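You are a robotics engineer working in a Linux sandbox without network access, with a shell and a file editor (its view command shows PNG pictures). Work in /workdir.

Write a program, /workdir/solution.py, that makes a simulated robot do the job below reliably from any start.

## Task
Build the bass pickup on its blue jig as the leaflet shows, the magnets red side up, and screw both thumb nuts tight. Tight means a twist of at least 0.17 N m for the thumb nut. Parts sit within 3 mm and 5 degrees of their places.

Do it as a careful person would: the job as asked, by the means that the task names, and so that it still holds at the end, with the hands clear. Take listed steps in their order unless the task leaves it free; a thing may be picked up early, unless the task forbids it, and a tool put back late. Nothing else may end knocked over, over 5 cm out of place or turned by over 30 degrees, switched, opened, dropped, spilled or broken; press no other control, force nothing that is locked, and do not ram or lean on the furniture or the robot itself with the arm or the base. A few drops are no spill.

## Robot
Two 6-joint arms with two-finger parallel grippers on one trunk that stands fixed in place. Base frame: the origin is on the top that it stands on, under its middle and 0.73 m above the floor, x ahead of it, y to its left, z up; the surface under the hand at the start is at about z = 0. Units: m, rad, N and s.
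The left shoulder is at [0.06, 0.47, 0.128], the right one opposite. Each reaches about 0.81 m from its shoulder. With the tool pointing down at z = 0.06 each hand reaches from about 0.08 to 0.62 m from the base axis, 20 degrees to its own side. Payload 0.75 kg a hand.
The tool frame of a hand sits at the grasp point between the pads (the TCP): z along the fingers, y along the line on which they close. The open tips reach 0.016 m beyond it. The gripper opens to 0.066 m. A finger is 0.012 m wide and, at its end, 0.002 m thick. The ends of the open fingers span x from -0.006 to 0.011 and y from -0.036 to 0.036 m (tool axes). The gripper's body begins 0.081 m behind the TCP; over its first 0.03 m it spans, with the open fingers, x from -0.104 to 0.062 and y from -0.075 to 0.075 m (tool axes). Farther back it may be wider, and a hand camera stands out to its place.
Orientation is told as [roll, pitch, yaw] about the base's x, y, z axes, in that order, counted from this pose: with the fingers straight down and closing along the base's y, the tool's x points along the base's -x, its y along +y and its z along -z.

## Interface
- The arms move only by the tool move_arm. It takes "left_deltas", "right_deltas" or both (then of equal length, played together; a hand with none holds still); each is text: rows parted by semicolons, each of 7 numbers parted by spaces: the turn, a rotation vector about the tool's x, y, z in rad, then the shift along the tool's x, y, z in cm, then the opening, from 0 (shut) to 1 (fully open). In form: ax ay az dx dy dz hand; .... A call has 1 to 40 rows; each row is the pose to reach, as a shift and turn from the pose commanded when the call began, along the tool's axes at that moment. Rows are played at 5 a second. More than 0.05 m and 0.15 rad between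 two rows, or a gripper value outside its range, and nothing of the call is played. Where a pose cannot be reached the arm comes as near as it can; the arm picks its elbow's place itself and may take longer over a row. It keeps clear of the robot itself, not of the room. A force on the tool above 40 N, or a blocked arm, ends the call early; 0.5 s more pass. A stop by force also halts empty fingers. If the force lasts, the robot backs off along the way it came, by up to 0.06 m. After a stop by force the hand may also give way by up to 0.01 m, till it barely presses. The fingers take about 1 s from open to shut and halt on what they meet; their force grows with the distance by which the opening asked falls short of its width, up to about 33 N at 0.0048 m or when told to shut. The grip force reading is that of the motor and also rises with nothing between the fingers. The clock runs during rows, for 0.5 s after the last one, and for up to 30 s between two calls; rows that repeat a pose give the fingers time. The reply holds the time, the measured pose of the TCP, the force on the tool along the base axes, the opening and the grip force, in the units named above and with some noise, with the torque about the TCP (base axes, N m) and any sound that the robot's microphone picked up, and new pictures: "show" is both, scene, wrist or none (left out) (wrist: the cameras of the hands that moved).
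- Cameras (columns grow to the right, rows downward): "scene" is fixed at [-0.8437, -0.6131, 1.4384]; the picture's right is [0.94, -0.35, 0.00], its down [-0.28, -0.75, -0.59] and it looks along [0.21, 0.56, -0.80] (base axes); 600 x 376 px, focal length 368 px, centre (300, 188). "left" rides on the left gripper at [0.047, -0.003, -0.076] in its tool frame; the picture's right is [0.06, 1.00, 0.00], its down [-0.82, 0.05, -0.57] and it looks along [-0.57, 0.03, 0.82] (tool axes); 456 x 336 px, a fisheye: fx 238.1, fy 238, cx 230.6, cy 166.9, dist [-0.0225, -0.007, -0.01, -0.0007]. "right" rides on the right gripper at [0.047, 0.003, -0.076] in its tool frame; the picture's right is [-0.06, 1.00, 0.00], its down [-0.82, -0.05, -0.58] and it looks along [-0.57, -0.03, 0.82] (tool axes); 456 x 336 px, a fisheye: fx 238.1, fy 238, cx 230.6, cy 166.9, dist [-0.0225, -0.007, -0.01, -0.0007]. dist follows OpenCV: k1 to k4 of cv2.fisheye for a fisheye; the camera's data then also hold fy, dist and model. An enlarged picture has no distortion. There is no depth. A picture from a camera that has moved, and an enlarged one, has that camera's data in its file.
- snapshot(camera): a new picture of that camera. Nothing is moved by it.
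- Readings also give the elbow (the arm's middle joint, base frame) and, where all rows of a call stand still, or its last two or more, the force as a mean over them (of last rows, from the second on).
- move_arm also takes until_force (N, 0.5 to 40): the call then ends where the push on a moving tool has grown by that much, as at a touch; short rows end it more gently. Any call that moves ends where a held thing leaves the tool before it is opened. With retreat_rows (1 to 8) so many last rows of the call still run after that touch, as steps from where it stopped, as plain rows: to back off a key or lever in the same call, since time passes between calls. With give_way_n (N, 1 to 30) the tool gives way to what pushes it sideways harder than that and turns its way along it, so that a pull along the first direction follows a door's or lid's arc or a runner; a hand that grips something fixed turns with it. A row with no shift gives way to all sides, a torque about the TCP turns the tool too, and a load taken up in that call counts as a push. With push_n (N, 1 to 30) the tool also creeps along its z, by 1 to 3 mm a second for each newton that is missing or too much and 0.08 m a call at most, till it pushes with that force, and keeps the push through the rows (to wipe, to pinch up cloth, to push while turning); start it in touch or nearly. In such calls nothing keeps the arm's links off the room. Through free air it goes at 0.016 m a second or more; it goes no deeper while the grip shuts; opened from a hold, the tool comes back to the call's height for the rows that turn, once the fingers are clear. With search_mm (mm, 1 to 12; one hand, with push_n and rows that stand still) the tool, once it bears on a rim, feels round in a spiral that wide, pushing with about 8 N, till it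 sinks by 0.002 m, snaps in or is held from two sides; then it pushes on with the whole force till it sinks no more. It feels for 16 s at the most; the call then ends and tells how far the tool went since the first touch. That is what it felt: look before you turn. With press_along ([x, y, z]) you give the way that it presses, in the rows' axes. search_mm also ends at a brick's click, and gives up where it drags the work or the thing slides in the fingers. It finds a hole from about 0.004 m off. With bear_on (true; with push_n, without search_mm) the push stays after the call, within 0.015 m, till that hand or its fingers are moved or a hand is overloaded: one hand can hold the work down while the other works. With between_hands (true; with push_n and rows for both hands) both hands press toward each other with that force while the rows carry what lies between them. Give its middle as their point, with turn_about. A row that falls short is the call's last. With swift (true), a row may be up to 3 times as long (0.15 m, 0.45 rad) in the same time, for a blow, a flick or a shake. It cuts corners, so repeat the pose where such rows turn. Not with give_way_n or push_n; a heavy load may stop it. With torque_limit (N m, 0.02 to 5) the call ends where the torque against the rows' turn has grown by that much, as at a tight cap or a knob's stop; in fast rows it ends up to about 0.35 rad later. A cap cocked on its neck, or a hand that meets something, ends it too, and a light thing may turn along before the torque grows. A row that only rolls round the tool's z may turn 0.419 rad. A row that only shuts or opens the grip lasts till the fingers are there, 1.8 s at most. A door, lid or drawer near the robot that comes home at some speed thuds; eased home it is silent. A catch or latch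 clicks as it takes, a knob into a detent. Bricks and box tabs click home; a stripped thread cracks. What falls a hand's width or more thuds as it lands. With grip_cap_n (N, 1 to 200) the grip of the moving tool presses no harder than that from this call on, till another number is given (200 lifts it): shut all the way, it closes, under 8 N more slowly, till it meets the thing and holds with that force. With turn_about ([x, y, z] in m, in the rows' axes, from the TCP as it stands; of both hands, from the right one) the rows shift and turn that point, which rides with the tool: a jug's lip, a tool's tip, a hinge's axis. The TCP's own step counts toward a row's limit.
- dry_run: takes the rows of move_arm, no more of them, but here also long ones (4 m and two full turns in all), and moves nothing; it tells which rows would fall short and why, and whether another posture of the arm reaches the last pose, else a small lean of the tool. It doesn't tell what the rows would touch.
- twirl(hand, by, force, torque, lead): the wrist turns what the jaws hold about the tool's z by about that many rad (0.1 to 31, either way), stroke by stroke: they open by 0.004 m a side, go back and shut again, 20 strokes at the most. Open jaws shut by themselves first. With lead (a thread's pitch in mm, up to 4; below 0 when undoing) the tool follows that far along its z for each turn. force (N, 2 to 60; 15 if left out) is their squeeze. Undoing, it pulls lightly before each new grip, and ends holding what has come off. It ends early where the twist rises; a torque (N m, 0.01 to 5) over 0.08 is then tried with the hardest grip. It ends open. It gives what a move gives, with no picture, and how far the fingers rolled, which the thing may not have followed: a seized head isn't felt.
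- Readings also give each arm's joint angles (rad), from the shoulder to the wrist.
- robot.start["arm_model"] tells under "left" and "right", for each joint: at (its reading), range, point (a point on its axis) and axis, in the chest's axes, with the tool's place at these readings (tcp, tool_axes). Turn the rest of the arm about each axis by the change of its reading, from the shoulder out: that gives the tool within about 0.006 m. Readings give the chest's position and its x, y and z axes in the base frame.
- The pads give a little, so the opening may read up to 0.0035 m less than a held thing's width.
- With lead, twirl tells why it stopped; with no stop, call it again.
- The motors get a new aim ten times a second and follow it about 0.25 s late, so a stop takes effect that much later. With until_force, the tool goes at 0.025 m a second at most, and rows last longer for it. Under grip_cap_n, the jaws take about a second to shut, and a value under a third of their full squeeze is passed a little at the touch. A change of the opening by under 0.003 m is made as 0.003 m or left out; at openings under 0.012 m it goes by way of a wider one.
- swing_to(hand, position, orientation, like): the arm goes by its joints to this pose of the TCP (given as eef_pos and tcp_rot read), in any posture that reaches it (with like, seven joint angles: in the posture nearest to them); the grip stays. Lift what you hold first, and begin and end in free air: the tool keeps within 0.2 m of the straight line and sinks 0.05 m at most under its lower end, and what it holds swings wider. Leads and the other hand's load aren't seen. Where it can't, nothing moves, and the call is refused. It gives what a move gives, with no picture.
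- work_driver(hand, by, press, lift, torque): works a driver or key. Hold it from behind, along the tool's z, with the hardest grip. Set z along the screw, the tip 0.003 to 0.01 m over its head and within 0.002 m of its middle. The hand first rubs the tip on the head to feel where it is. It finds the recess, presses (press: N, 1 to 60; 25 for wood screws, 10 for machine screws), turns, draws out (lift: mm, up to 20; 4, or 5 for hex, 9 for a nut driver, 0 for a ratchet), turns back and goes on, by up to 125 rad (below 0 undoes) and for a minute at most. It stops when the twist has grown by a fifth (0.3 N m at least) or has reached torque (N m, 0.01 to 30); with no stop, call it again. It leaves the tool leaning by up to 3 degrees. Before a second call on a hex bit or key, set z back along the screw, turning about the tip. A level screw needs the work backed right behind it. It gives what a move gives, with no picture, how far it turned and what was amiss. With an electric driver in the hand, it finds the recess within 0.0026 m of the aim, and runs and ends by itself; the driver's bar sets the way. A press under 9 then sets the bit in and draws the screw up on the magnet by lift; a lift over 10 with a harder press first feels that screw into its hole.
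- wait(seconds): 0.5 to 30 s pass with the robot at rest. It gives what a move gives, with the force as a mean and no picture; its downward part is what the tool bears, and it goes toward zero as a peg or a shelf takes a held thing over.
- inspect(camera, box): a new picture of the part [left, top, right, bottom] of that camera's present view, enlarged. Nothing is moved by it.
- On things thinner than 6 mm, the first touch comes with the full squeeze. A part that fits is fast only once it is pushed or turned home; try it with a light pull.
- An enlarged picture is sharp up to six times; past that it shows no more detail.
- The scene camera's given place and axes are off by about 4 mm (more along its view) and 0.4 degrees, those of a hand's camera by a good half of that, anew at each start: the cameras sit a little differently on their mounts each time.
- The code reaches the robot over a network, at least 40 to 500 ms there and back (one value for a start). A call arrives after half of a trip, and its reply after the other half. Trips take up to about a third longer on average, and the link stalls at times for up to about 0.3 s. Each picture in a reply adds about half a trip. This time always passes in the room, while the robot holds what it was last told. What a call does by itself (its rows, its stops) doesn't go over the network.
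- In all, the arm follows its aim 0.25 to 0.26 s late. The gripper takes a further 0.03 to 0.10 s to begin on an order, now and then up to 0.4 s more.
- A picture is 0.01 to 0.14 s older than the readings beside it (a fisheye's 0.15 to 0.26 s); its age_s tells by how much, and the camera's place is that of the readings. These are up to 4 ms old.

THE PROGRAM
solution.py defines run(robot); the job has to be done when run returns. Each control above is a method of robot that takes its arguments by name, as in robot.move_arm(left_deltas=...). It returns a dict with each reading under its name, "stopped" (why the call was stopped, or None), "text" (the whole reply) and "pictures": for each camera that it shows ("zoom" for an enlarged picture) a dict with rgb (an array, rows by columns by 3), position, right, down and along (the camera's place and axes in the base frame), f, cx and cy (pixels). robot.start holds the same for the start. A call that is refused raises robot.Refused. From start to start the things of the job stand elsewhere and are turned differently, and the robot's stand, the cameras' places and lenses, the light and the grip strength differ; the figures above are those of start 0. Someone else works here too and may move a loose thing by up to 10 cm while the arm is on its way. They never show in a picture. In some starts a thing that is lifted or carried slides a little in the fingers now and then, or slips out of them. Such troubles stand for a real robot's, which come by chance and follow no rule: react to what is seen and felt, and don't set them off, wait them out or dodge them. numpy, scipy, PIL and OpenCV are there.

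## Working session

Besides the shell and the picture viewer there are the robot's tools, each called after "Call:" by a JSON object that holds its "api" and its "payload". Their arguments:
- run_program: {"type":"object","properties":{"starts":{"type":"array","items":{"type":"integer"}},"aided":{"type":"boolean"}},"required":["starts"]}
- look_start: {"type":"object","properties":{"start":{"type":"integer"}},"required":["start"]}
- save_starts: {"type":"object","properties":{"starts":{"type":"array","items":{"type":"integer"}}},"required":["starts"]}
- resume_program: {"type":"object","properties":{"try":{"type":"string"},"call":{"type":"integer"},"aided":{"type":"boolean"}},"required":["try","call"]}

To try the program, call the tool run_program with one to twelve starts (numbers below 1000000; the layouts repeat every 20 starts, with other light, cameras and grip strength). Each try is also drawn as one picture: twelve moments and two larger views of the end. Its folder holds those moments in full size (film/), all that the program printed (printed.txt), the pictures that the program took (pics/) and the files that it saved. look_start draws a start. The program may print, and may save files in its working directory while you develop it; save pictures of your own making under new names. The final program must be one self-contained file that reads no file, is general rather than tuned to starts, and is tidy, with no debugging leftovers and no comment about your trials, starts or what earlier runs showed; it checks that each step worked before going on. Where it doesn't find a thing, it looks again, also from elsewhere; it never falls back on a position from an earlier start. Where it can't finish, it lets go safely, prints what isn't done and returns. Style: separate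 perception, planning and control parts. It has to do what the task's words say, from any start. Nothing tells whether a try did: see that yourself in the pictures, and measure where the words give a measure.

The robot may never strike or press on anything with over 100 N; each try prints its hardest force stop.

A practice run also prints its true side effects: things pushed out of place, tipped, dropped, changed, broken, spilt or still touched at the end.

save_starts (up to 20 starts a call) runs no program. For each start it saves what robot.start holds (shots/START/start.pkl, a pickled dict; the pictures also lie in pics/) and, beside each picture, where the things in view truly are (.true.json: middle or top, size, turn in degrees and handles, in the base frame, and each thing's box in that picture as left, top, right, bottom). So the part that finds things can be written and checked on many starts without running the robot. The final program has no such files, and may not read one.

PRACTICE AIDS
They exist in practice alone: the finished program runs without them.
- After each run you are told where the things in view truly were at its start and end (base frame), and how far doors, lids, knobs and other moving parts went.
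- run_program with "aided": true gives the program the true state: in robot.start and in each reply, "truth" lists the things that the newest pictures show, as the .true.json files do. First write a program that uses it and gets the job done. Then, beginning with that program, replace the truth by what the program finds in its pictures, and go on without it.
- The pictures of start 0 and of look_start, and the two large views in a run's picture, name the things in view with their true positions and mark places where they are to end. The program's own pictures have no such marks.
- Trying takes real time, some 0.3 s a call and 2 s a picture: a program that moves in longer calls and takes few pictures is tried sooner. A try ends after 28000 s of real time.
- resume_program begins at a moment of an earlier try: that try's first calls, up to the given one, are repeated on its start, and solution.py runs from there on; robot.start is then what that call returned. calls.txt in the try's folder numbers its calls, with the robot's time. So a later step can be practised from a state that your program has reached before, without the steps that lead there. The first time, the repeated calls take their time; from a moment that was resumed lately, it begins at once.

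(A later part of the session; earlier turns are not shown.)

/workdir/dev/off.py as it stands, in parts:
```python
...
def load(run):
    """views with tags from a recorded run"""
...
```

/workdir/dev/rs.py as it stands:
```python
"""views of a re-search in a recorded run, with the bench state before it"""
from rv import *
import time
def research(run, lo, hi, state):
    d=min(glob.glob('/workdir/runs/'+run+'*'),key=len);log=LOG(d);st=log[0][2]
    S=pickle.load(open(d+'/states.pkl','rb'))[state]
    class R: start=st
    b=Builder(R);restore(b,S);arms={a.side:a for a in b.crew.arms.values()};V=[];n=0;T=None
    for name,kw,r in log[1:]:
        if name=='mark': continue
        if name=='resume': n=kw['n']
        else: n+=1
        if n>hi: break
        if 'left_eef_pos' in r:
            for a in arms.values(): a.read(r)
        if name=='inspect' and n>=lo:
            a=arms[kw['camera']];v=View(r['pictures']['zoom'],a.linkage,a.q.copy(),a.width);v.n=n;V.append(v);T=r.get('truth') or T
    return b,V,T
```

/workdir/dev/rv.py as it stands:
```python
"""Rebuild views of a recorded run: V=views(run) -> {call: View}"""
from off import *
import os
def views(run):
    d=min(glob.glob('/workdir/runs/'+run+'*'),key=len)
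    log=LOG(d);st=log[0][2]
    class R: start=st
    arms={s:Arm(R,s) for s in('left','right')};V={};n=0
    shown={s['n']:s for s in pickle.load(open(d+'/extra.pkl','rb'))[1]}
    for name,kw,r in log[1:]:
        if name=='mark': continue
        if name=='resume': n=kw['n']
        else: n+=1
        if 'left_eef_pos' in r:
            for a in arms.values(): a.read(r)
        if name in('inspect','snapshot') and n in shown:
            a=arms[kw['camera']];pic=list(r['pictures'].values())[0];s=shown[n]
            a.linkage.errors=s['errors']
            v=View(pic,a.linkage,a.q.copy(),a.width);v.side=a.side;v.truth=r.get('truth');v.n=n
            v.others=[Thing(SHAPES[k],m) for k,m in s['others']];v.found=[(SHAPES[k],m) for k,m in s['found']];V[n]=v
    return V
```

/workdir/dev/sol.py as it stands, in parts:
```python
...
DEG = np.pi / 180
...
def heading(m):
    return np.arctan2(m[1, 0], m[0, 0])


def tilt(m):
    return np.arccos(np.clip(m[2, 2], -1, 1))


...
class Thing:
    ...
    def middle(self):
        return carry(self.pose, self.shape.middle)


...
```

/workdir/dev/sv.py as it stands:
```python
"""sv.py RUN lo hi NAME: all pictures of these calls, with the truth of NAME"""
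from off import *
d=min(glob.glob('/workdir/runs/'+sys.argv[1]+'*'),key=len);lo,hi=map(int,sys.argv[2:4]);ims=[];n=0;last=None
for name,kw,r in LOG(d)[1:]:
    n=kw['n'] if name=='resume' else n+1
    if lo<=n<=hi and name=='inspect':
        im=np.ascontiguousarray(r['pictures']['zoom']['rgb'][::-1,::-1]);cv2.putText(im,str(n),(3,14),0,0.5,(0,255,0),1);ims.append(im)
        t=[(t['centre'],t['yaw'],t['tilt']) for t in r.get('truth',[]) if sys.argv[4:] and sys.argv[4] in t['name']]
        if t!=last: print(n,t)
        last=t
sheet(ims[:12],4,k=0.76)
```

View /workdir/view/a.png

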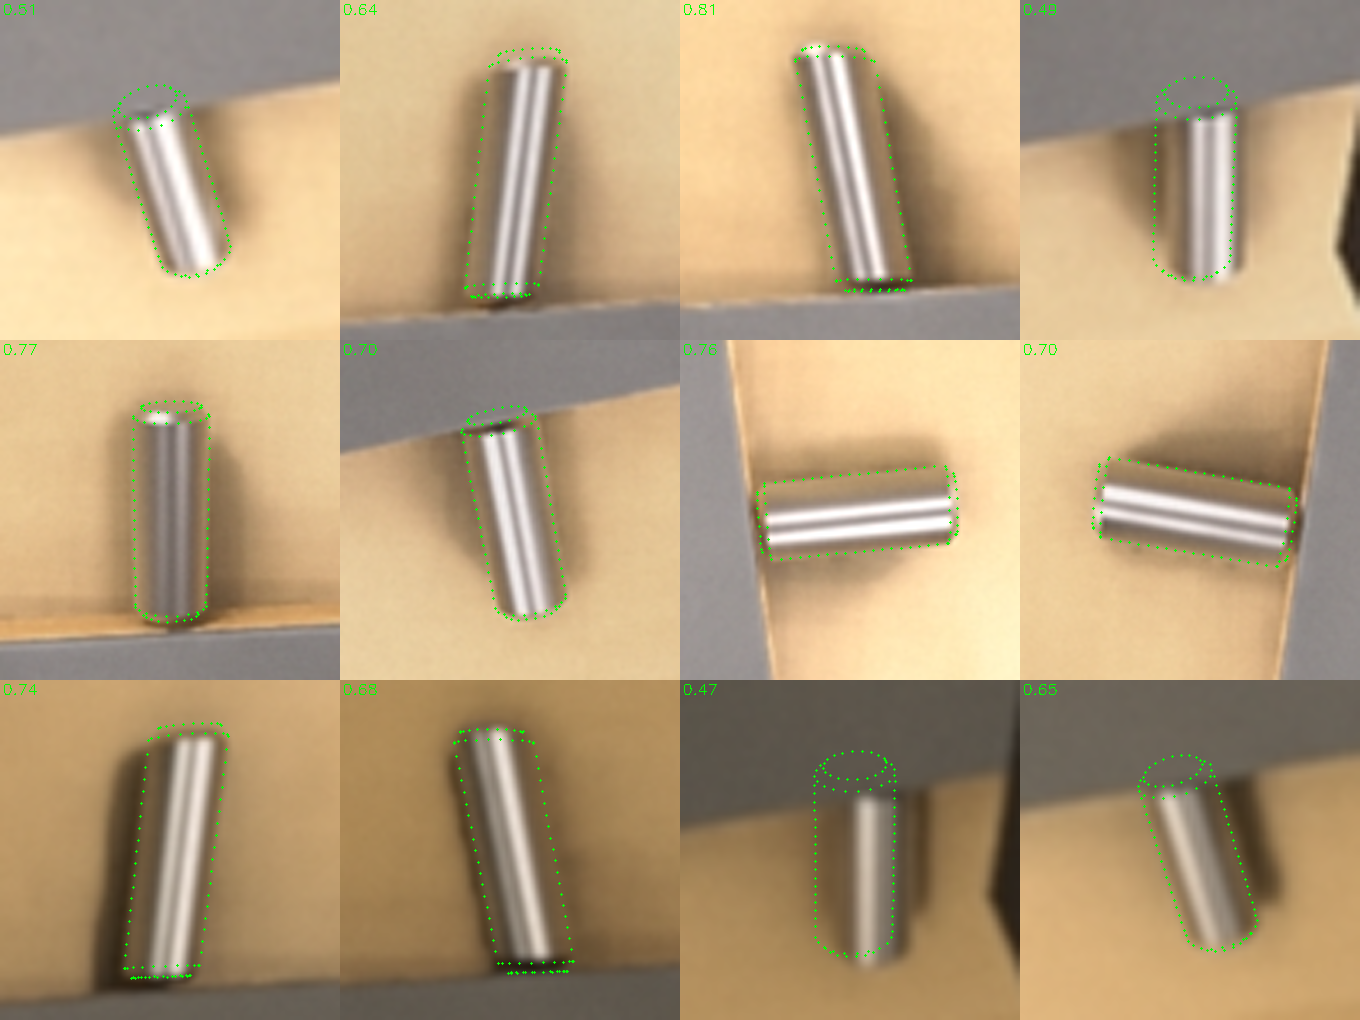

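```bash
cd /workdir/dev; python3 sm.py 023_start24 | cut -c1-420 | sed -n 2,8p; grep -n "STATE" ../runs/023_start24/dev.txt | head -8; cat > np24.py <<'E'
from rs import *
d='/workdir/runs/023_start24';SS=pickle.load(open(d+'/states.pkl','rb'))
for n in sorted(SS)[1:6]:
    b,V,T=research('023_start24',n,n,n)
    print(n,[(p.shape.name[:5],*np.round(p.middle*1e3).astype(int).tolist(),round(tilt(p.pose)/DEG),round(heading(p.pose)/DEG),round(p.score,2)) for p in b.bench.loose if p.middle[1]>0.12])
E
python3 np24.py; python3 sv.py 023_start24 273 340 a | cut -c1-300 | head -5
```

```text
272 672s baseplate#0 L c0.06 L0/0: see0.90(-1.4 0.4 -0.6) s0 s1 G49.3 STOP<row 6 (left hand): the held thing left the tool ()> {LOST 0.00} {stock baseplate 4 ((0.47 267 188 40) (0.39 312 142 35) (0.39 363 142 36) (0.38 313 143 36))} {stock baseplate 4 ((0.38 266 188 40) (0.36 312 144 36))} {stock baseplate 4 ((0.44 362 142 35) (0.41 267 111 43) (0.37 319 188 35))} {stock baseplate 4 ()} {stock baseplate 4 ((0.60 269 
325 798s baseplate#0 L c0.11 L0/0: see0.60(6.3 -0.7 -5.7)
328 809s baseplate#0 L c2.76 L5/0: see0.61(0.0 -0.3 -0.7) s0 s0 G0.0
336 826s baseplate#0 L c3.31 L6/0: see0.68(-5.4 -12.3 -3.7) {NO PLAN (([280.2 176.3 25.6] 6.57))} {stock baseplate 4 ((0.86 279 189 21) (0.34 333 188 17))} {NO PLAN (([279.3 189.2 21.2] 0.00))} {stock baseplate 4 ((0.86 279 190 21) (0.36 334 187 13))} {NO PLAN (([279.4 189.5 20.9] 0.00))} {stock baseplate 4 ((0.86 279 189 22))} {stock baseplate 20 ((0.63 371 -198 13) (0.78 279 189 20) (0.34 394 -22 28))} {stock basep
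50:[272 672s] === STATE 0 real 1274
63:[325 798s] === STATE 0 real 1446
66:[328 809s] === STATE 0 real 1454
72:[336 826s] === STATE 0 real 1476
75:[339 834s] === STATE 0 real 1487
78:[347 850s] === STATE 0 real 1511
81:[356 873s] === STATE 0 real 1540
84:[365 897s] === STATE 0 real 1567
325 [('space', 318, 239, 24, 0, 90, np.float64(0.69)), ('bar m', 391, 203, 23, 0, 89, np.float64(0.9)), ('bar m', 391, 274, 24, 0, 89, np.float64(0.89)), ('pole ', 449, 222, 25, 0, 0, np.float64(0.57)), ('pole ', 334, 221, 17, 90, 93, np.float64(0.45)), ('pole ', 334, 242, 17, 90, 83, np.float64(0.46)), ('pole ', 394, 264, 12, 101, 1, np.float64(0.52)), ('pole ', 342, 277, 17, 90, -1, np.float64(0.48)), ('basep', 269, 188, 36, 0, 88, np.float64(0.6))]
328 [('space', 318, 239, 24, 0, 90, np.float64(0.69)), ('bar m', 391, 203, 23, 0, 89, np.float64(0.9)), ('bar m', 391, 274, 24, 0, 89, np.float64(0.89)), ('pole ', 449, 222, 25, 0, 0, np.float64(0.57)), ('pole ', 334, 221, 17, 90, 93, np.float64(0.45)), ('pole ', 334, 242, 17, 90, 83, np.float64(0.46)), ('pole ', 394, 264, 12, 101, 1, np.float64(0.52)), ('pole ', 342, 277, 17, 90, -1, np.float64(0.48)), ('basep', 268, 182, 30, 5, -94, 0.6)]
336 [('space', 318, 239, 24, 0, 90, np.float64(0.69)), ('bar m', 391, 203, 23, 0, 89, np.float64(0.9)), ('bar m', 391, 274, 24, 0, 89, np.float64(0.89)), ('pole ', 449, 222, 25, 0, 0, np.float64(0.57)), ('pole ', 334, 221, 17, 90, 93, np.float64(0.45)), ('pole ', 334, 242, 17, 90, 83, np.float64(0.46)), ('pole ', 394, 264, 12, 101, 1, np.float64(0.52)), ('pole ', 342, 277, 17, 90, -1, np.float64(0.48)), ('basep', 268, 182, 29, 6, -93, 0.61)]
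339 [('space', 318, 239, 24, 0, 90, np.float64(0.69)), ('bar m', 391, 203, 23, 0, 89, np.float64(0.9)), ('bar m', 391, 274, 24, 0, 89, np.float64(0.89)), ('pole ', 449, 222, 25, 0, 0, np.float64(0.57)), ('pole ', 334, 221, 17, 90, 93, np.float64(0.45)), ('pole ', 334, 242, 17, 90, 83, np.float64(0.46)), ('pole ', 394, 264, 12, 101, 1, np.float64(0.52)), ('pole ', 342, 277, 17, 90, -1, np.float64(0.48)), ('basep', 280, 176, 26, 7, 93, 0.68)]
347 [('space', 318, 239, 24, 0, 90, np.float64(0.69)), ('bar m', 391, 203, 23, 0, 89, np.float64(0.9)), ('bar m', 391, 274, 24, 0, 89, np.float64(0.89)), ('pole ', 449, 222, 25, 0, 0, np.float64(0.57)), ('pole ', 334, 221, 17, 90, 93, np.float64(0.45)), ('pole ', 334, 242, 17, 90, 83, np.float64(0.46)), ('pole ', 394, 264, 12, 101, 1, np.float64(0.52)), ('pole ', 342, 277, 17, 90, -1, np.float64(0.48)), ('basep', 279, 189, 21, 0, 93, np.float64(0.86))]
274 [([0.23, 0.24, 0.021], -90.0, 0), ([0.315, 0.24, 0.024], -90.0, 0), ([0.388, 0.275, 0.023], -90.0, 0), ([0.388, 0.205, 0.023], -90.0, 0)]
283 [([0.265, 0.188, 0.027], -91.0, 12), ([0.321, 0.239, 0.024], -94.0, 0), ([0.388, 0.275, 0.023], -90.0, 0), ([0.388, 0.205, 0.023], -90.0, 0)]
339 [([0.276, 0.19, 0.021], -86.0, 0), ([0.326, 0.24, 0.024], -88.0, 0), ([0.388, 0.275, 0.023], -90.0, 0), ([0.388, 0.205, 0.023], -90.0, 0)]
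```

View /workdir/view/a.png

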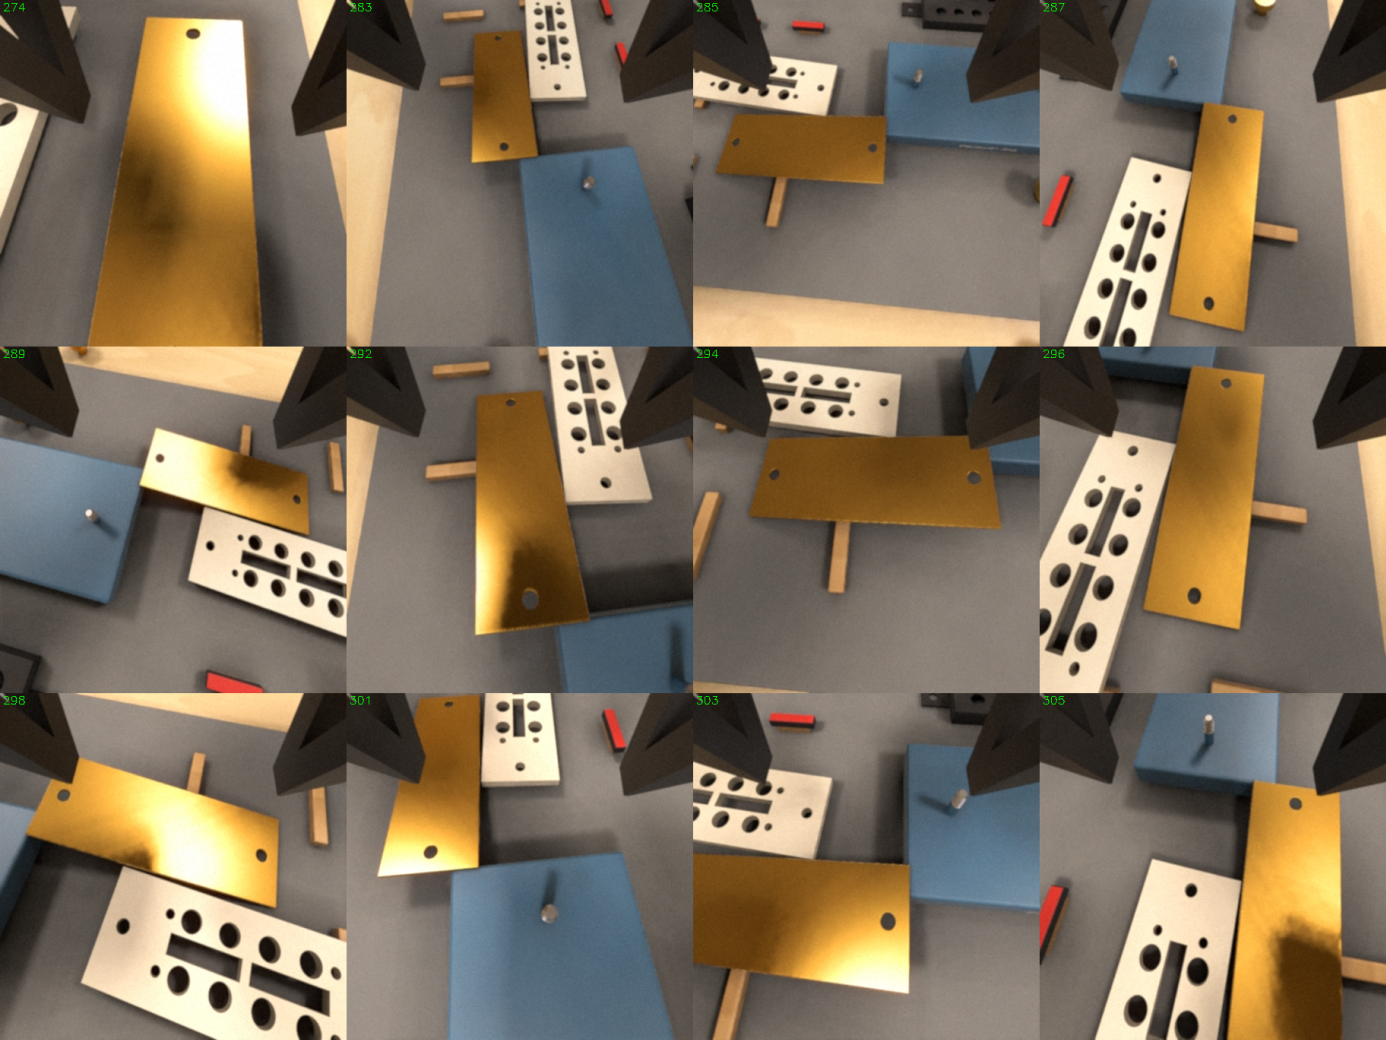

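```bash
cd /workdir/runs; for d in 01[89]_start* 02[0-3]_start*; do [ -f $d/dev.txt ] && awk -v d=$d '/MOVE/{p=$4" "$5" "$6} /LOST/{printf "%s %s %s; ", d, p, $1}END{}' $d/dev.txt; done; echo; for d in 023_start*; do echo "== $d"; grep -iv "^$" $d/printed.txt | tail -4 | cut -c1-300; done; cd ../dev; python3 nuts.py 023_start23 023_start31 023_start32 023_start33 023_start36 023_start37 023_start38 | cut -c1-260
```

```text
018_start5 thumb nut 0 [500; 022_start1 bar magnet 3 [316; 022_start17 baseplate 0 [227.9 [101; 022_start3 bar magnet 3 [168; 022_start7 thumb nut 16 [703; 022_start8 spacer frame 1 [129; 022_start8 spacer frame 1 [147; 023_start24 baseplate 0 [233.3 [280; 023_start29 baseplate 0 [233.2 [263; 023_start29 pole piece 6 [441; 
== 023_start21
Not finished: the bar magnet did not go in
== 023_start23
== 023_start24
Not finished: the baseplate did not go in
== 023_start26
Not finished: the bar magnet did not go in
== 023_start28
  File "solution.py", line 2311, in _bark
    def _bark(*a): raise Halt('WATCHDOG')
                   ^^^^^^^^^^^^^^^^^^^^^^
<run_path>.Halt: WATCHDOG
== 023_start29
Not finished: the pole piece did not go in
== 023_start31
== 023_start32
== 023_start33
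== 023_start36
== 023_start37
  File "solution.py", line 2311, in _bark
    def _bark(*a): raise Halt('WATCHDOG')
                   ^^^^^^^^^^^^^^^^^^^^^^
<run_path>.Halt: WATCHDOG
== 023_start38
## 023_start23
581 l lim 0.08 - roll -337.7 dp [-0.1 -0.3 -0.4] w 22.6>22.6 F 33 tq -0.05>0.06 f [ 0.  0. -0.] | nut    0.0 z 71.0
589 l lim 0.08 - roll -334.6 dp [-0.2 -0.3 -0.3] w 22.8>22.7 F 32 tq 0.00>0.03 f [ 1.  0. -0.] | nut   29.0 z 71.0
597 l lim 0.08 - roll -334.6 dp [ 0.1  0.  -0.6] w 22.6>22.6 F 33 tq -0.02>0.04 f [ 2. -3.  0.] | nut   24.0 z 70.0
605 l lim 0.08 - roll -333.3 dp [ 0.1 -0.2 -0.6] w 22.6>22.6 F 33 tq 0.04>0.00 f [ 0. -1. -0.] | nut   27.0 z 69.0
613 l lim 0.08 - roll -333.1 dp [ 0.1 -0.3 -0.7] w 22.8>22.7 F 33 tq 0.07>0.07 f [0. 0. 1.] | nut   26.0 z 68.0
620 l lim 0.08 - roll -330.8 dp [ 0.   0.2 -0.6] w 22.4>22.4 F 33 tq 0.04>0.01 f [ 0. -1.  0.] | nut   29.0 z 67.0
626 l lim 0.08 T roll -165.0 dp [-0.3  0.6 -0.2] w 22.6>22.6 F 33 tq -0.03>-0.07 f [-0.  0. -1.] | nut -163.0 z 66.0
636 l lim 0.24 - roll  -50.9 dp [-0.4 -2.1 -0.8] w 22.7>22.9 F 33 tq 0.03>0.09 f [ 0. -1. -0.] | nut  -41.0 z 66.0
646 l lim 0.24 T roll  -11.6 dp [-0.2 -0.2 -0.6] w 22.6>22.8 F 33 tq 0.05>-0.09 f [ 1. -0. -1.] | nut   -5.0 z 66.0
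656 l lim 0.24 T roll  -13.3 dp [ 0.9  0.6 -0.2] w 22.6>22.6 F 33 tq -0.04>-0.10 f [ 1. -1. -2.] | nut   -3.0 z 66.0
688 r lim 0.08 - roll  323.4 dp [ 0.4 -0.2 -0.6] w 22.8>22.8 F 33 tq 0.03>0.06 f [-1. -1.  0.]
695 r lim 0.08 - roll  329.4 dp [ 0.2 -0.1 -0.5] w 22.3>22.3 F 34 tq -0.02>0.09 f [-1. -2.  1.]
703 r lim 0.08 - roll  328.4 dp [-0.3  0.3 -0.8] w 22.6>22.6 F 33 tq -0.01>0.04 f [ 1.  1. -1.]
709 r lim 0.08 - roll  330.7 dp [-0.2  0.  -0.8] w 22.8>22.8 F 33 tq 0.01>0.05 f [1. 2. 0.]
715 r lim 0.08 - roll  330.9 dp [ 0.3  0.  -0.4] w 22.3>22.3 F 33 tq -0.06>0.07 f [ 2. -1. -1.]
723 r lim 0.08 - roll  329.0 dp [ 0.2  0.2 -0.5] w 22.6>22.6 F 33 tq 0.05>0.03 f [ 2.  2. -0.]
733 r lim 0.08 T roll  209.8 dp [-1.6 -0.5 -0.6] w 22.8>22.8 F 33 tq 0.01>-0.13 f [-0. -1.  0.]
744 r lim 0.24 T roll   29.9 dp [ 1.2 -0.5  0.4] w 22.6>22.6 F 33 tq 0.00>-0.16 f [-1.  1.  2.]
752 r lim 0.24 - roll   50.8 dp [1.5 0.3 0.1] w 22.4>22.4 F 33 tq 0.10>0.30 f [ 1. -1.  1.]
760 r lim 0.24 T roll   30.9 dp [1.  0.8 0.3] w 22.8>22.6 F 33 tq 0.00>-0.20 f [-0.  2.  2.]
774 l lim 0.24 T roll   -8.7 dp [0.3 0.  0. ] w 22.6>22.9 F 33 tq 0.05>-0.19 f [-0.  1. -0.] | nut   10.0 z 66.0
781 l lim 0.24 T roll   -5.0 dp [ 0.3 -0.1  0. ] w 22.6>22.8 F 32 tq -0.04>-0.15 f [-1.  1.  0.] | nut    0.0 z 66.0
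## 023_start31
627 l lim 0.08 - roll -331.6 dp [-0.3 -0.2 -0.9] w 22.5>22.5 F 27 tq 0.01>0.04 f [1. 1. 0.]
635 l lim 0.08 - roll -332.2 dp [ 0.   0.  -0.6] w 22.8>22.8 F 27 tq -0.02>0.11 f [ 2. -1. -0.]
643 l lim 0.08 - roll -331.8 dp [ 0.3  0.4 -0.6] w 22.5>22.5 F 27 tq -0.05>0.03 f [-0. -0. -0.]
652 l lim 0.08 - roll -332.6 dp [-0.7 -0.4 -1.1] w 22.5>22.5 F 27 tq 0.01>0.07 f [-2.  1. -0.]
662 l lim 0.08 - roll -330.0 dp [-0.6 -0.3 -0.7] w 23.0>23.0 F 27 tq 0.01>0.03 f [ 0. -1.  0.]
668 l lim 0.08 - roll -330.7 dp [ 0.  -0.2 -1.1] w 22.5>22.5 F 27 tq 0.00>0.06 f [ 1. -2. -0.]
675 l lim 0.08 T roll -212.8 dp [ 0.3 -0.2 -0.5] w 22.5>22.5 F 27 tq 0.00>-0.11 f [1. 0. 1.]
684 l lim 0.24 - roll  -50.6 dp [-1.3 -0.4 -0.2] w 23.0>22.5 F 27 tq 0.00>0.14 f [-2.  1.  0.]
692 l lim 0.24 - roll  -50.9 dp [-2.2 -1.2 -0.2] w 22.8>23.0 F 27 tq -0.06>0.08 f [-1.  0. -2.]
702 l lim 0.24 - roll  -50.7 dp [-1.1 -3.2 -0.1] w 22.8>22.8 F 27 tq 0.01>0.19 f [-1.  0. -1.]
711 l lim 0.24 - roll  -50.6 dp [-1.8 -1.2  0.2] w 22.8>22.5 F 27 tq -0.01>0.20 f [-4.  3.  3.]
719 l lim 0.22 T roll  -34.9 dp [-0.9 -1.   0. ] w 23.0>23.0 F 27 tq -0.05>-0.08 f [-1.  2.  0.]
728 l lim 0.21 T roll  -19.1 dp [-0.2 -0.5  0.1] w 22.5>23.0 F 27 tq -0.03>-0.07 f [-0.  0.  0.]
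767 r lim 0.08 - roll  331.0 dp [-0.4  0.1 -0.8] w 22.8>22.5 F 27 tq 0.02>0.04 f [ 1.  1. -0.] | nut    0.0 z 72.0
773 r lim 0.08 - roll  330.9 dp [-0.2 -0.2 -0.8] w 22.8>22.8 F 27 tq -0.03>0.03 f [2. 2. 5.] | nut   27.0 z 71.0
779 r lim 0.08 - roll  330.6 dp [-0.2  0.1 -0.5] w 22.5>22.5 F 27 tq -0.04>0.03 f [-0. -1.  0.] | nut   29.0 z 70.0
785 r lim 0.08 - roll  330.5 dp [ 0.   0.2 -0.2] w 23.0>22.8 F 27 tq -0.07>0.02 f [0. 0. 0.] | nut   33.0 z 69.0
795 r lim 0.08 - roll  330.6 dp [-0.7  0.2 -0.7] w 22.8>22.5 F 27 tq 0.04>0.09 f [1. 2. 1.] | nut   27.0 z 68.0
805 r lim 0.08 - roll  330.8 dp [-0.4  0.1 -0.9] w 22.5>22.5 F 27 tq 0.03>0.08 f [2. 4. 1.] | nut   29.0 z 67.0
815 r lim 0.08 T roll  186.1 dp [-0.5 -0.5 -0.6] w 23.0>22.5 F 27 tq 0.02>-0.17 f [-1.  0.  2.] | nut -178.0 z 66.0
824 r lim 0.24 - roll   50.4 dp [ 1.3 -0.2  0.1] w 23.0>22.5 F 27 tq 0.07>0.18 f [ 1. -1.  1.] | nut  -21.0 z 66.0
835 r lim 0.24 T roll   30.3 dp [ 0.9 -0.7 -0.1] w 22.8>22.8 F 27 tq -0.03>-0.18 f [-0.  1.  2.] | nut   -2.0 z 66.0
843 r lim 0.24 - roll   50.7 dp [1.6 0.3 0.3] w 22.5>22.8 F 27 tq 0.02>0.22 f [-0. -2.  0.] | nut   -2.0 z 66.0
853 r lim 0.24 T roll   33.7 dp [ 0.6  0.3 -0.3] w 22.8>23.0 F 27 tq -0.04>-0.16 f [-0.  1.  2.] | nut    0.0 z 66.0
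868 l lim 0.24 - roll  -50.5 dp [ 2.  -1.5 -0.2] w 22.5>22.5 F 27 tq 0.02>0.22 f [ 3. -2. -0.]
876 l lim 0.24 T roll  -26.3 dp [1.7 1.  0.1] w 22.8>22.8 F 27 tq -0.04>-0.22 f [ 1. -0.  1.]
887 l lim 0.24 T roll  -13.3 dp [ 0.5  0.  -0.1] w 22.5>23.0 F 26 tq 0.01>-0.15 f [-0. -1.  2.]
## 023_start32
653 l lim 0.08 - roll -332.3 dp [ 0.5  0.2 -0.6] w 22.6>22.6 F 34 tq -0.01>0.04 f [ 2. -2.  1.] | nut    0.0 z 72.0
662 l lim 0.08 - roll -329.6 dp [ 0.   0.  -0.7] w 22.6>22.6 F 34 tq 0.04>0.06 f [ 0. -1. -0.] | nut   31.0 z 71.0
669 l lim 0.08 - roll -328.6 dp [ 0.3  0.  -0.8] w 22.6>22.6 F 32 tq 0.03>0.07 f [ 1. -2. -0.] | nut   31.0 z 70.0
677 l lim 0.08 - roll -329.1 dp [-0.2  0.  -1. ] w 22.6>22.6 F 33 tq 0.01>0.04 f [ 2. -2.  0.] | nut   31.0 z 69.0
683 l lim 0.08 - roll -331.0 dp [ 0.  -0.2 -0.7] w 22.6>22.6 F 33 tq 0.00>0.06 f [ 1. -1.  1.] | nut   30.0 z 68.0
691 l lim 0.08 - roll -330.4 dp [-0.8 -0.7 -0.7] w 22.6>22.6 F 33 tq 0.08>0.06 f [-0. -0.  0.] | nut   28.0 z 67.0
698 l lim 0.08 T roll -195.4 dp [ 0.1 -0.1 -0.4] w 22.6>22.6 F 32 tq 0.01>-0.08 f [1. 1. 0.] | nut  169.0 z 66.0
706 l lim 0.24 - roll  -50.6 dp [-1.1 -1.6 -0.3] w 22.6>22.6 F 33 tq -0.04>0.23 f [-1. -1.  4.] | nut  -32.0 z 66.0
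714 l lim 0.24 - roll  -50.7 dp [-0.8 -2.  -0.5] w 22.6>22.6 F 33 tq 0.03>0.09 f [-2. -0.  5.] | nut  -11.0 z 66.0
722 l lim 0.24 - roll  -50.7 dp [-0.1 -2.1 -0.2] w 22.9>22.9 F 33 tq 0.07>0.24 f [ 0. -2.  0.] | nut   -5.0 z 66.0
730 l lim 0.24 T roll  -14.7 dp [-0.4 -0.5 -0.1] w 22.6>22.9 F 33 tq -0.04>-0.01 f [-0. -0.  6.] | nut   -1.0 z 66.0
739 l lim 0.22 T roll  -15.2 dp [1.2 0.2 0.3] w 22.6>22.9 F 33 tq 0.00>-0.07 f [-1.  2. -1.] | nut   -1.0 z 66.0
767 l lim 0.08 - roll -329.9 dp [-0.5 -0.1 -0.6] w 22.9>22.9 F 33 tq -0.02>0.07 f [ 1. -0.  1.]
775 l lim 0.08 - roll -331.4 dp [-0.4 -0.1 -0.7] w 22.6>22.6 F 33 tq 0.01>0.07 f [ 1. -1. -1.]
781 l lim 0.08 - roll -330.7 dp [ 0.3  0.  -0.8] w 22.6>22.6 F 33 tq -0.02>0.06 f [ 2. -3.  1.]
790 l lim 0.08 - roll -331.1 dp [-0.1 -0.2 -0.6] w 22.9>22.6 F 33 tq 0.00>0.06 f [0. 0. 0.]
797 l lim 0.08 - roll -332.5 dp [-0.1 -0.2 -0.4] w 22.6>22.6 F 33 tq 0.01>0.04 f [ 1. -1. -0.]
804 l lim 0.08 - roll -328.5 dp [ 0.   0.  -0.4] w 22.6>22.6 F 33 tq -0.01>0.07 f [ 1. -2.  0.]
812 l lim 0.08 T roll -185.4 dp [ 0.4 -1.6 -0.2] w 22.6>22.6 F 33 tq 0.00>-0.15 f [ 1. -0.  2.]
820 l lim 0.24 - roll  -50.9 dp [-1.  -1.   0.2] w 22.6>22.6 F 33 tq 0.09>0.14 f [-1.  1.  0.]
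831 l lim 0.24 T roll   -4.7 dp [ 0.4 -0.3  0. ] w 22.6>22.9 F 33 tq 0.00>-0.11 f [ 2. -1.  1.]
842 l lim 0.24 T roll  -15.3 dp [ 1.7  0.2 -0.1] w 22.6>22.9 F 33 tq 0.01>-0.12 f [-0.  1.  3.]
859 l lim 0.24 - roll  -51.1 dp [ 1.8  0.5 -0.1] w 22.6>22.6 F 33 tq 0.05>0.22 f [ 2. -2. -0.] | nut    0.0 z 66.0
868 l lim 0.24 T roll  -27.3 dp [ 1.1  0.6 -0.3] w 22.6>22.6 F 33 tq 0.04>-0.16 f [ 1.  1. -1.] | nut    0.0 z 66.0
876 l lim 0.24 - roll  -50.9 dp [3.1 0.8 0. ] w 22.9>22.6 F 33 tq 0.08>0.17 f [-0.  1. -0.] | nut    0.0 z 66.0
884 l lim 0.24 T roll  -32.6 dp [1.5 1.2 0.2] w 22.6>22.9 F 33 tq 0.01>-0.15 f [-0.  0.  0.] | nut    0.0 z 66.0
## 023_start33
576 l lim 0.08 - roll -331.7 dp [-0.3 -0.2 -0.7] w 22.8>22.6 F 33 tq -0.03>0.01 f [-0.  1.  2.] | nut    0.0 z 72.0
585 l lim 0.08 - roll -329.8 dp [-0.2 -0.1 -0.6] w 22.6>22.6 F 33 tq -0.03>0.08 f [1. 0. 1.] | nut   29.0 z 71.0
591 l lim 0.08 - roll -330.5 dp [ 0.  -0.2 -0.6] w 22.4>22.4 F 33 tq -0.06>0.05 f [ 1. -1. -0.] | nut   28.0 z 70.0
601 l lim 0.08 - roll -329.7 dp [ 0.3  0.3 -0.4] w 22.8>22.8 F 33 tq 0.00>0.06 f [ 2. -3. -0.] | nut   31.0 z 69.0
607 l lim 0.08 - roll -330.5 dp [ 0.7  0.3 -0.5] w 22.4>22.4 F 33 tq -0.03>0.06 f [ 1. -3.  0.] | nut   30.0 z 68.0
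614 l lim 0.08 - roll -331.1 dp [-0.1  0.1 -0.6] w 22.4>22.4 F 33 tq -0.01>0.07 f [ 0.  0. -1.] | nut   28.0 z 67.0
622 l lim 0.08 T roll -183.7 dp [ 0.2 -0.7 -0.3] w 22.8>22.8 F 33 tq 0.01>-0.11 f [-1.  1.  0.] | nut  178.0 z 66.0
630 l lim 0.24 - roll  -50.8 dp [-1.  -1.5 -0.1] w 22.4>22.8 F 33 tq 0.00>0.13 f [-0.  1.  1.] | nut  -36.0 z 66.0
638 l lim 0.24 T roll  -17.1 dp [-0.8 -0.2  0.2] w 22.4>22.6 F 32 tq -0.05>0.00 f [-1. -0.  0.] | nut   -6.0 z 66.0
647 l lim 0.24 - roll  -51.1 dp [ 1.7 -2.2  0.7] w 22.4>22.4 F 33 tq 0.01>0.12 f [ 2. -4. -4.] | nut   -6.0 z 66.0
658 l lim 0.24 T roll  -32.9 dp [ 1.6 -0.8  0.8] w 22.6>22.6 F 33 tq -0.02>-0.05 f [-1.  0.  1.] | nut   -1.0 z 66.0
704 r lim 0.08 - roll  292.4 dp [ 0.  -0.1 -0.3] w 22.4>22.4 F 33 tq 0.01>0.03 f [-1. -1.  0.]
710 r lim 0.08 - roll  331.2 dp [-0.3  0.4 -0.7] w 22.6>22.6 F 33 tq 0.00>0.07 f [2. 3. 0.]
719 r lim 0.08 - roll  330.2 dp [ 0.  -0.3 -0.8] w 22.6>22.6 F 33 tq 0.00>0.04 f [1. 2. 1.]
725 r lim 0.08 - roll  330.6 dp [ 0.   0.  -0.7] w 22.4>22.4 F 33 tq -0.01>0.05 f [ 1.  2. -1.]
735 r lim 0.08 - roll  331.1 dp [ 0.5 -0.3 -0.6] w 22.8>22.6 F 33 tq -0.01>0.03 f [0. 0. 0.]
741 r lim 0.08 - roll  331.0 dp [ 0.2 -0.3 -0.6] w 22.6>22.6 F 33 tq -0.07>0.08 f [1. 0. 1.]
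747 r lim 0.08 T roll  222.0 dp [-0.2 -0.3 -0.4] w 22.4>22.4 F 33 tq -0.04>-0.18 f [0. 1. 0.]
755 r lim 0.24 - roll   50.8 dp [ 1.7 -0.9 -0.3] w 22.8>22.6 F 33 tq -0.04>0.28 f [1. 1. 0.]
763 r lim 0.24 T roll   20.0 dp [ 0.8  1.1 -0.2] w 22.4>22.6 F 33 tq 0.01>-0.12 f [0. 2. 1.]
774 r lim 0.24 T roll   14.5 dp [0.2 0.3 0. ] w 22.4>22.8 F 32 tq 0.03>-0.16 f [-0.  0.  0.]
790 l lim 0.24 T roll  -17.3 dp [1.4 1.3 0.1] w 22.4>22.8 F 33 tq -0.01>-0.15 f [0. 2. 0.] | nut    1.0 z 66.0
798 l lim 0.24 - roll  -50.9 dp [2.4 1.8 0.4] w 22.8>22.8 F 33 tq 0.05>0.19 f [-0.  1. -1.] | nut    0.0 z 66.0
807 l lim 0.24 T roll  -44.9 dp [2.7 1.1 0.4] w 22.8>22.6 F 32 tq 0.06>-0.10 f [-1.  0. -1.] | nut    0.0 z 66.0
## 023_start36
615 l lim 0.08 - roll -332.2 dp [-0.3 -0.3 -0.4] w 22.7>22.7 F 33 tq 0.03>0.10 f [-1. -1.  1.] | nut    0.0 z 72.0
623 l lim 0.08 - roll -332.8 dp [ 0.2  0.2 -0.5] w 22.4>22.4 F 33 tq 0.04>0.06 f [-0.  0.  0.] | nut   26.0 z 71.0
631 l lim 0.08 - roll -327.3 dp [-0.2 -0.1 -0.6] w 22.7>22.6 F 34 tq 0.01>0.09 f [-1. -0.  0.] | nut   35.0 z 70.0
641 l lim 0.08 - roll -327.9 dp [-0.2 -0.5 -0.7] w 22.8>22.8 F 33 tq 0.04>0.05 f [ 0. -2. -0.] | nut   31.0 z 69.0
649 l lim 0.08 - roll -329.5 dp [ 0.   0.1 -0.7] w 22.4>22.4 F 33 tq 0.01>0.04 f [ 1. -3.  1.] | nut   31.0 z 68.0
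655 l lim 0.08 - roll -331.4 dp [ 0.1  0.1 -0.9] w 22.6>22.6 F 33 tq -0.02>0.04 f [-1. -1.  0.] | nut   30.0 z 67.0
665 l lim 0.08 T roll -196.5 dp [-0.1  0.3 -0.5] w 22.7>22.6 F 33 tq -0.04>-0.08 f [-0.  0.  5.] | nut  160.0 z 66.0
673 l lim 0.24 T roll  -43.0 dp [-0.7 -0.5 -0.3] w 22.4>22.7 F 33 tq 0.00>-0.05 f [ 1. -2.  2.] | nut  -20.0 z 66.0
681 l lim 0.24 T roll  -18.4 dp [ 1.  -0.9  0. ] w 22.6>22.7 F 33 tq -0.01>-0.04 f [ 1. -2.  1.] | nut   -7.0 z 66.0
736 r lim 0.08 - roll  324.2 dp [-0.1  0.  -0.5] w 22.6>22.6 F 33 tq 0.01>0.06 f [ 1.  1. -0.]
742 r lim 0.08 - roll  330.9 dp [ 0.2 -0.1 -0.5] w 22.6>22.6 F 33 tq -0.03>0.05 f [ 1.  2. -1.]
749 r lim 0.08 - roll  327.6 dp [-0.2  0.2 -0.5] w 22.8>22.8 F 33 tq 0.08>0.04 f [ 1.  1. -1.]
755 r lim 0.08 - roll  330.7 dp [ 0.4 -0.4 -0.6] w 22.6>22.6 F 33 tq 0.02>0.04 f [2. 2. 3.]
762 r lim 0.08 - roll  328.3 dp [ 0.2  0.  -0.6] w 22.4>22.4 F 34 tq 0.04>0.07 f [ 1.  2. -0.]
771 r lim 0.08 - roll  328.1 dp [ 0.5 -0.4 -0.7] w 22.7>22.7 F 33 tq -0.03>0.04 f [-0. -1. -0.]
779 r lim 0.08 T roll  207.3 dp [-0.4 -0.4 -0.3] w 22.7>22.6 F 33 tq 0.02>-0.25 f [ 0.  0. -0.]
787 r lim 0.24 T roll   24.6 dp [ 1.  -0.1  0. ] w 22.6>22.6 F 33 tq 0.00>-0.15 f [-1.  0. -0.]
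796 r lim 0.24 T roll   15.3 dp [0.4 0.5 0. ] w 22.6>22.7 F 33 tq 0.00>-0.19 f [-0.  1.  1.]
813 l lim 0.24 T roll  -14.2 dp [ 1.6  0.3 -0.1] w 22.6>22.7 F 33 tq 0.02>-0.15 f [0. 0. 2.] | nut    1.0 z 66.0
821 l lim 0.24 T roll  -16.8 dp [-0.6 -2.6  0. ] w 22.6>22.6 F 33 tq 0.01>-0.15 f [ 0. -2. -0.] | nut    0.0 z 66.0
## 023_start37
659 l lim 0.08 - roll -329.5 dp [ 0.   0.  -0.5] w 22.9>22.6 F 26 tq -0.01>0.05 f [ 2. -2. -1.]
666 l lim 0.08 - roll -326.5 dp [-0.2 -0.1 -0.6] w 22.9>22.9 F 26 tq 0.01>0.01 f [ 2. -1.  0.]
672 l lim 0.08 - roll -330.9 dp [ 0.3  0.2 -0.9] w 22.6>22.6 F 26 tq -0.03>0.06 f [ 1. -0. -1.]
680 l lim 0.08 - roll -327.0 dp [ 0.1 -0.2 -0.7] w 22.6>22.6 F 26 tq 0.02>0.04 f [0. 1. 0.]
687 l lim 0.08 - roll -328.4 dp [-0.3  0.  -0.9] w 22.9>22.9 F 26 tq 0.01>0.06 f [ 0.  2. -0.]
694 l lim 0.08 - roll -328.5 dp [ 0.   0.2 -0.6] w 22.6>22.6 F 27 tq -0.02>0.03 f [-1.  1.  0.]
702 l lim 0.08 T roll -235.3 dp [ 0.9  0.3 -0.8] w 22.6>22.6 F 26 tq 0.03>-0.07 f [-0.  1. -1.]
713 l lim 0.24 - roll  -51.0 dp [-2.8 -2.9 -0.6] w 22.6>22.9 F 26 tq 0.00>0.03 f [-2.  1.  6.]
722 l lim 0.24 - roll  -50.9 dp [-1.7  0.3  0.1] w 22.9>22.9 F 26 tq 0.04>0.17 f [0. 0. 0.]
730 l lim 0.24 - roll  -50.8 dp [-2.5 -1.   0.1] w 22.6>22.6 F 26 tq 0.02>0.15 f [-2.  1.  3.]
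739 l lim 0.24 - roll  -51.1 dp [-1.1 -1.5  0.1] w 22.9>22.6 F 26 tq -0.02>0.16 f [-0.  0.  1.]
750 l lim 0.22 - roll  -50.6 dp [-1.1 -1.   0.1] w 22.9>22.9 F 26 tq 0.04>0.12 f [-1. -1.  0.]
759 l lim 0.21 - roll  -50.7 dp [-0.6 -2.  -0.2] w 22.6>22.9 F 26 tq 0.01>0.22 f [-0. -3.  2.]
767 l lim 0.20 T roll  -16.1 dp [ 0.4 -0.6  0. ] w 22.6>22.9 F 26 tq 0.03>-0.06 f [ 2. -2.  5.]
775 l lim 0.19 T roll  -13.4 dp [-0.6 -0.8  0.1] w 22.6>22.9 F 26 tq -0.03>-0.07 f [-1.  0. -0.]
809 r lim 0.08 - roll  329.6 dp [ 0.   0.  -0.4] w 22.6>22.6 F 26 tq 0.02>0.01 f [2. 0. 0.] | nut    0.0 z 72.0
815 r lim 0.08 - roll  330.9 dp [ 0.1  0.1 -0.3] w 22.9>22.9 F 26 tq 0.03>0.05 f [ 0.  0. -0.] | nut   32.0 z 71.0
825 r lim 0.08 - roll  329.2 dp [-0.1  0.  -0.5] w 22.9>22.6 F 26 tq 0.01>0.07 f [ 0. -1. -0.] | nut   29.0 z 70.0
832 r lim 0.08 - roll  328.2 dp [-0.1  0.1 -0.4] w 22.6>22.6 F 26 tq -0.04>0.08 f [ 1. -1.  1.] | nut   32.0 z 69.0
838 r lim 0.08 - roll  330.5 dp [0.2 0.4 0.1] w 22.9>22.6 F 26 tq -0.02>0.04 f [2. 3. 0.] | nut   35.0 z 68.0
844 r lim 0.08 - roll  330.7 dp [-0.2  0.  -0.6] w 22.9>22.9 F 26 tq 0.01>0.05 f [ 2.  3. -0.] | nut   28.0 z 67.0
850 r lim 0.08 T roll  195.3 dp [ 0.2  0.1 -0.2] w 22.6>22.6 F 26 tq -0.09>-0.18 f [-2. -1.  1.] | nut  172.0 z 66.0
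861 r lim 0.24 T roll   46.3 dp [-0.6 -2.4 -0.2] w 22.6>22.6 F 26 tq -0.03>-0.17 f [-0.  0. -0.] | nut  -25.0 z 66.0
869 r lim 0.24 - roll   50.8 dp [1.8 0.8 0.2] w 22.6>22.6 F 26 tq 0.02>0.21 f [1. 1. 0.] | nut   -1.0 z 66.0
878 r lim 0.24 - roll   50.9 dp [ 0.7 -0.9  0.2] w 22.9>22.6 F 26 tq -0.07>0.16 f [-2. -3. -0.] | nut    0.0 z 66.0
888 r lim 0.24 - roll   51.0 dp [ 1.8  0.5 -0.1] w 22.9>22.9 F 27 tq 0.05>0.18 f [ 1. -0.  0.] | nut   -1.0 z 66.0
896 r lim 0.22 - roll   50.6 dp [ 0.9 -0.6  0.3] w 22.6>22.9 F 26 tq 0.03>0.28 f [-2. -3.  0.] | nut    0.0 z 66.0
905 r lim 0.21 - roll   50.8 dp [1.8 0.1 0.1] w 22.6>22.6 F 26 tq 0.00>0.18 f [ 2. -0.  0.] | nut    0.0 z 66.0
913 r lim 0.20 T roll   27.4 dp [-0.2  0.8  0.3] w 22.6>22.9 F 26 tq -0.01>-0.12 f [-0.  0.  1.] | nut    0.0 z 66.0
928 l lim 0.24 - roll  -50.4 dp [ 4.1 -0.1  0.1] w 22.6>22.6 F 27 tq -0.02>0.18 f [ 4. -4. -1.]
937 l lim 0.24 - roll  -50.6 dp [ 3.2  1.7 -0.1] w 22.6>22.6 F 26 tq -0.04>0.20 f [ 2. -1.  0.]
945 l lim 0.24 - roll  -51.1 dp [1.9 0.7 0.1] w 22.9>22.9 F 26 tq -0.02>0.13 f [0. 1. 0.]
953 l lim 0.24 - roll  -50.7 dp [1.5 0.4 0.1] w 22.9>22.9 F 26 tq 0.01>0.15 f [1. 1. 0.]
## 023_start38
625 l lim 0.08 - roll -336.4 dp [-0.1 -0.1 -0.4] w 22.6>22.6 F 33 tq -0.02>0.06 f [ 0. -1.  0.] | nut    0.0 z 72.0
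631 l lim 0.08 - roll -330.8 dp [ 0.2  0.1 -0.5] w 22.6>22.6 F 33 tq -0.05>0.02 f [ 2. -2.  0.] | nut   31.0 z 71.0
639 l lim 0.08 - roll -330.2 dp [ 0.   0.  -0.6] w 22.9>22.6 F 32 tq 0.05>0.08 f [-1.  1. -1.] | nut   29.0 z 70.0
648 l lim 0.08 - roll -332.3 dp [ 0.   0.  -0.6] w 22.6>22.6 F 33 tq -0.04>0.05 f [0. 2. 0.] | nut   28.0 z 69.0
655 l lim 0.08 - roll -332.0 dp [ 0.2  0.2 -0.5] w 22.9>22.6 F 33 tq -0.05>0.03 f [ 1. -2.  0.] | nut   30.0 z 68.0
661 l lim 0.08 - roll -330.9 dp [-0.1  0.1 -0.5] w 22.6>22.6 F 33 tq -0.03>0.07 f [0. 0. 0.] | nut   28.0 z 67.0
668 l lim 0.08 T roll -197.6 dp [ 0.1  0.2 -0.4] w 22.6>22.4 F 32 tq 0.02>-0.14 f [ 0. -0.  0.] | nut  168.0 z 66.0
678 l lim 0.24 - roll  -50.5 dp [-1.3 -1.4 -0.5] w 22.9>22.6 F 33 tq 0.01>0.19 f [-2.  1.  3.] | nut  -23.0 z 66.0
688 l lim 0.24 - roll  -51.3 dp [-1.1 -0.9  0.1] w 22.6>22.6 F 33 tq 0.02>0.06 f [ 1. -2. -4.] | nut   -9.0 z 66.0
696 l lim 0.24 - roll  -50.7 dp [ 0.8 -3.   0.3] w 22.9>22.9 F 33 tq 0.03>0.20 f [-1. -1.  0.] | nut   -4.0 z 66.0
704 l lim 0.24 T roll  -11.1 dp [ 0.3 -0.3 -0.1] w 22.6>22.9 F 33 tq -0.03>-0.09 f [ 0. -1.  1.] | nut    0.0 z 66.0
714 l lim 0.22 T roll  -19.0 dp [1.8 0.6 0. ] w 22.6>22.9 F 33 tq 0.00>-0.01 f [ 2. -3.  4.] | nut    0.0 z 66.0
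744 r lim 0.08 - roll  329.5 dp [-0.2  0.3 -0.5] w 22.6>22.6 F 33 tq 0.01>0.07 f [0. 1. 0.] | nut    0.0 z 72.0
754 r lim 0.08 - roll  329.1 dp [ 0.   0.  -0.5] w 22.4>22.4 F 33 tq -0.01>0.05 f [1. 1. 0.] | nut   31.0 z 71.0
761 r lim 0.08 - roll  331.4 dp [ 0.2 -0.1 -0.5] w 22.6>22.6 F 33 tq 0.02>0.07 f [-0.  1. -1.] | nut   30.0 z 70.0
767 r lim 0.08 - roll  331.1 dp [-0.1  0.1 -0.6] w 22.6>22.9 F 33 tq -0.02>0.09 f [-1.  0.  0.] | nut   28.0 z 69.0
775 r lim 0.08 - roll  331.2 dp [ 0.1 -0.3 -0.6] w 22.6>22.6 F 33 tq -0.05>0.06 f [-0. -1.  1.] | nut   29.0 z 68.0
784 r lim 0.08 - roll  331.0 dp [ 0.5 -0.2 -0.6] w 22.6>22.6 F 33 tq -0.03>0.07 f [0. 2. 0.] | nut   31.0 z 67.0
792 r lim 0.08 T roll  191.2 dp [ 1.   0.6 -0.6] w 22.6>22.6 F 33 tq 0.00>-0.20 f [-1.  2.  1.] | nut  161.0 z 66.0
800 r lim 0.24 T roll   27.5 dp [ 0.9 -0.4 -0.2] w 22.6>22.6 F 33 tq 0.03>-0.16 f [-1. -0. -1.]
810 r lim 0.24 T roll   23.1 dp [0.9 0.4 0. ] w 22.6>22.6 F 33 tq -0.07>-0.12 f [-0. -1.  0.] | nut   -6.0 z 66.0
826 l lim 0.24 T roll  -19.4 dp [0.5 0.3 0. ] w 22.4>22.6 F 33 tq -0.02>-0.12 f [ 0. -0.  2.] | nut    1.0 z 66.0
835 l lim 0.24 T roll  -19.1 dp [1.2 0.6 0.2] w 22.4>22.6 F 33 tq -0.03>-0.13 f [0. 0. 0.] | nut    0.0 z 66.0
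```

```bash
cd /workdir; cat runs/02[23]_start*/dev.txt | awk '/  sight /{n=$4; s=($4=="baseplate")?$5:$6; print n, s}' | sort -k1,1 -k2,2n | awk '{a[$1]=a[$1]" "$2} END{for(k in a) print k, substr(a[k],1,130)}'
```

```text
spacer  0.88 0.92 0.93 0.93 0.93 0.94 0.95 0.95 0.95 0.95 0.95 0.95 0.96 0.96 0.96 0.96 0.96 0.96 0.96 0.97 0.97 0.97 0.98 0.98 0.98
pole  0.18 0.24 0.25 0.26 0.29 0.30 0.33 0.39 0.40 0.41 0.45 0.49 0.51 0.52 0.59 0.64 0.65 0.67 0.69 0.69 0.71 0.71 0.72 0.72 0.72 0.72
pickup  0.74 0.77 0.82 0.87 0.87 0.87 0.87 0.88 0.88 0.88 0.89 0.91
thumb  0.13 0.61 0.61 0.61 0.62 0.63 0.64 0.64 0.64 0.64 0.64 0.64 0.66 0.66 0.67 0.68 0.68 0.68 0.68 0.68 0.69 0.69 0.70 0.70 0.70 0.71
wound  0.08 0.10 0.22 0.28 0.39 0.44 0.47 0.49 0.50 0.60 0.64 0.64 0.65 0.65 0.66 0.70 0.74 0.78 0.80 0.80 0.81 0.84 0.84 0.85 0.86 0.86
baseplate  0.60 0.61 0.68 0.85 0.86 0.86 0.86 0.86 0.87 0.87 0.88 0.88 0.89 0.89 0.90 0.90 0.90 0.90 0.90 0.90 0.91 0.92 0.92 0.92 0.92 0.92
bar  0.66 0.66 0.70 0.74 0.74 0.80 0.80 0.81 0.81 0.81 0.83 0.84 0.85 0.85 0.85 0.85 0.86 0.86 0.86 0.86 0.87 0.87 0.87 0.87 0.87 0.88
```

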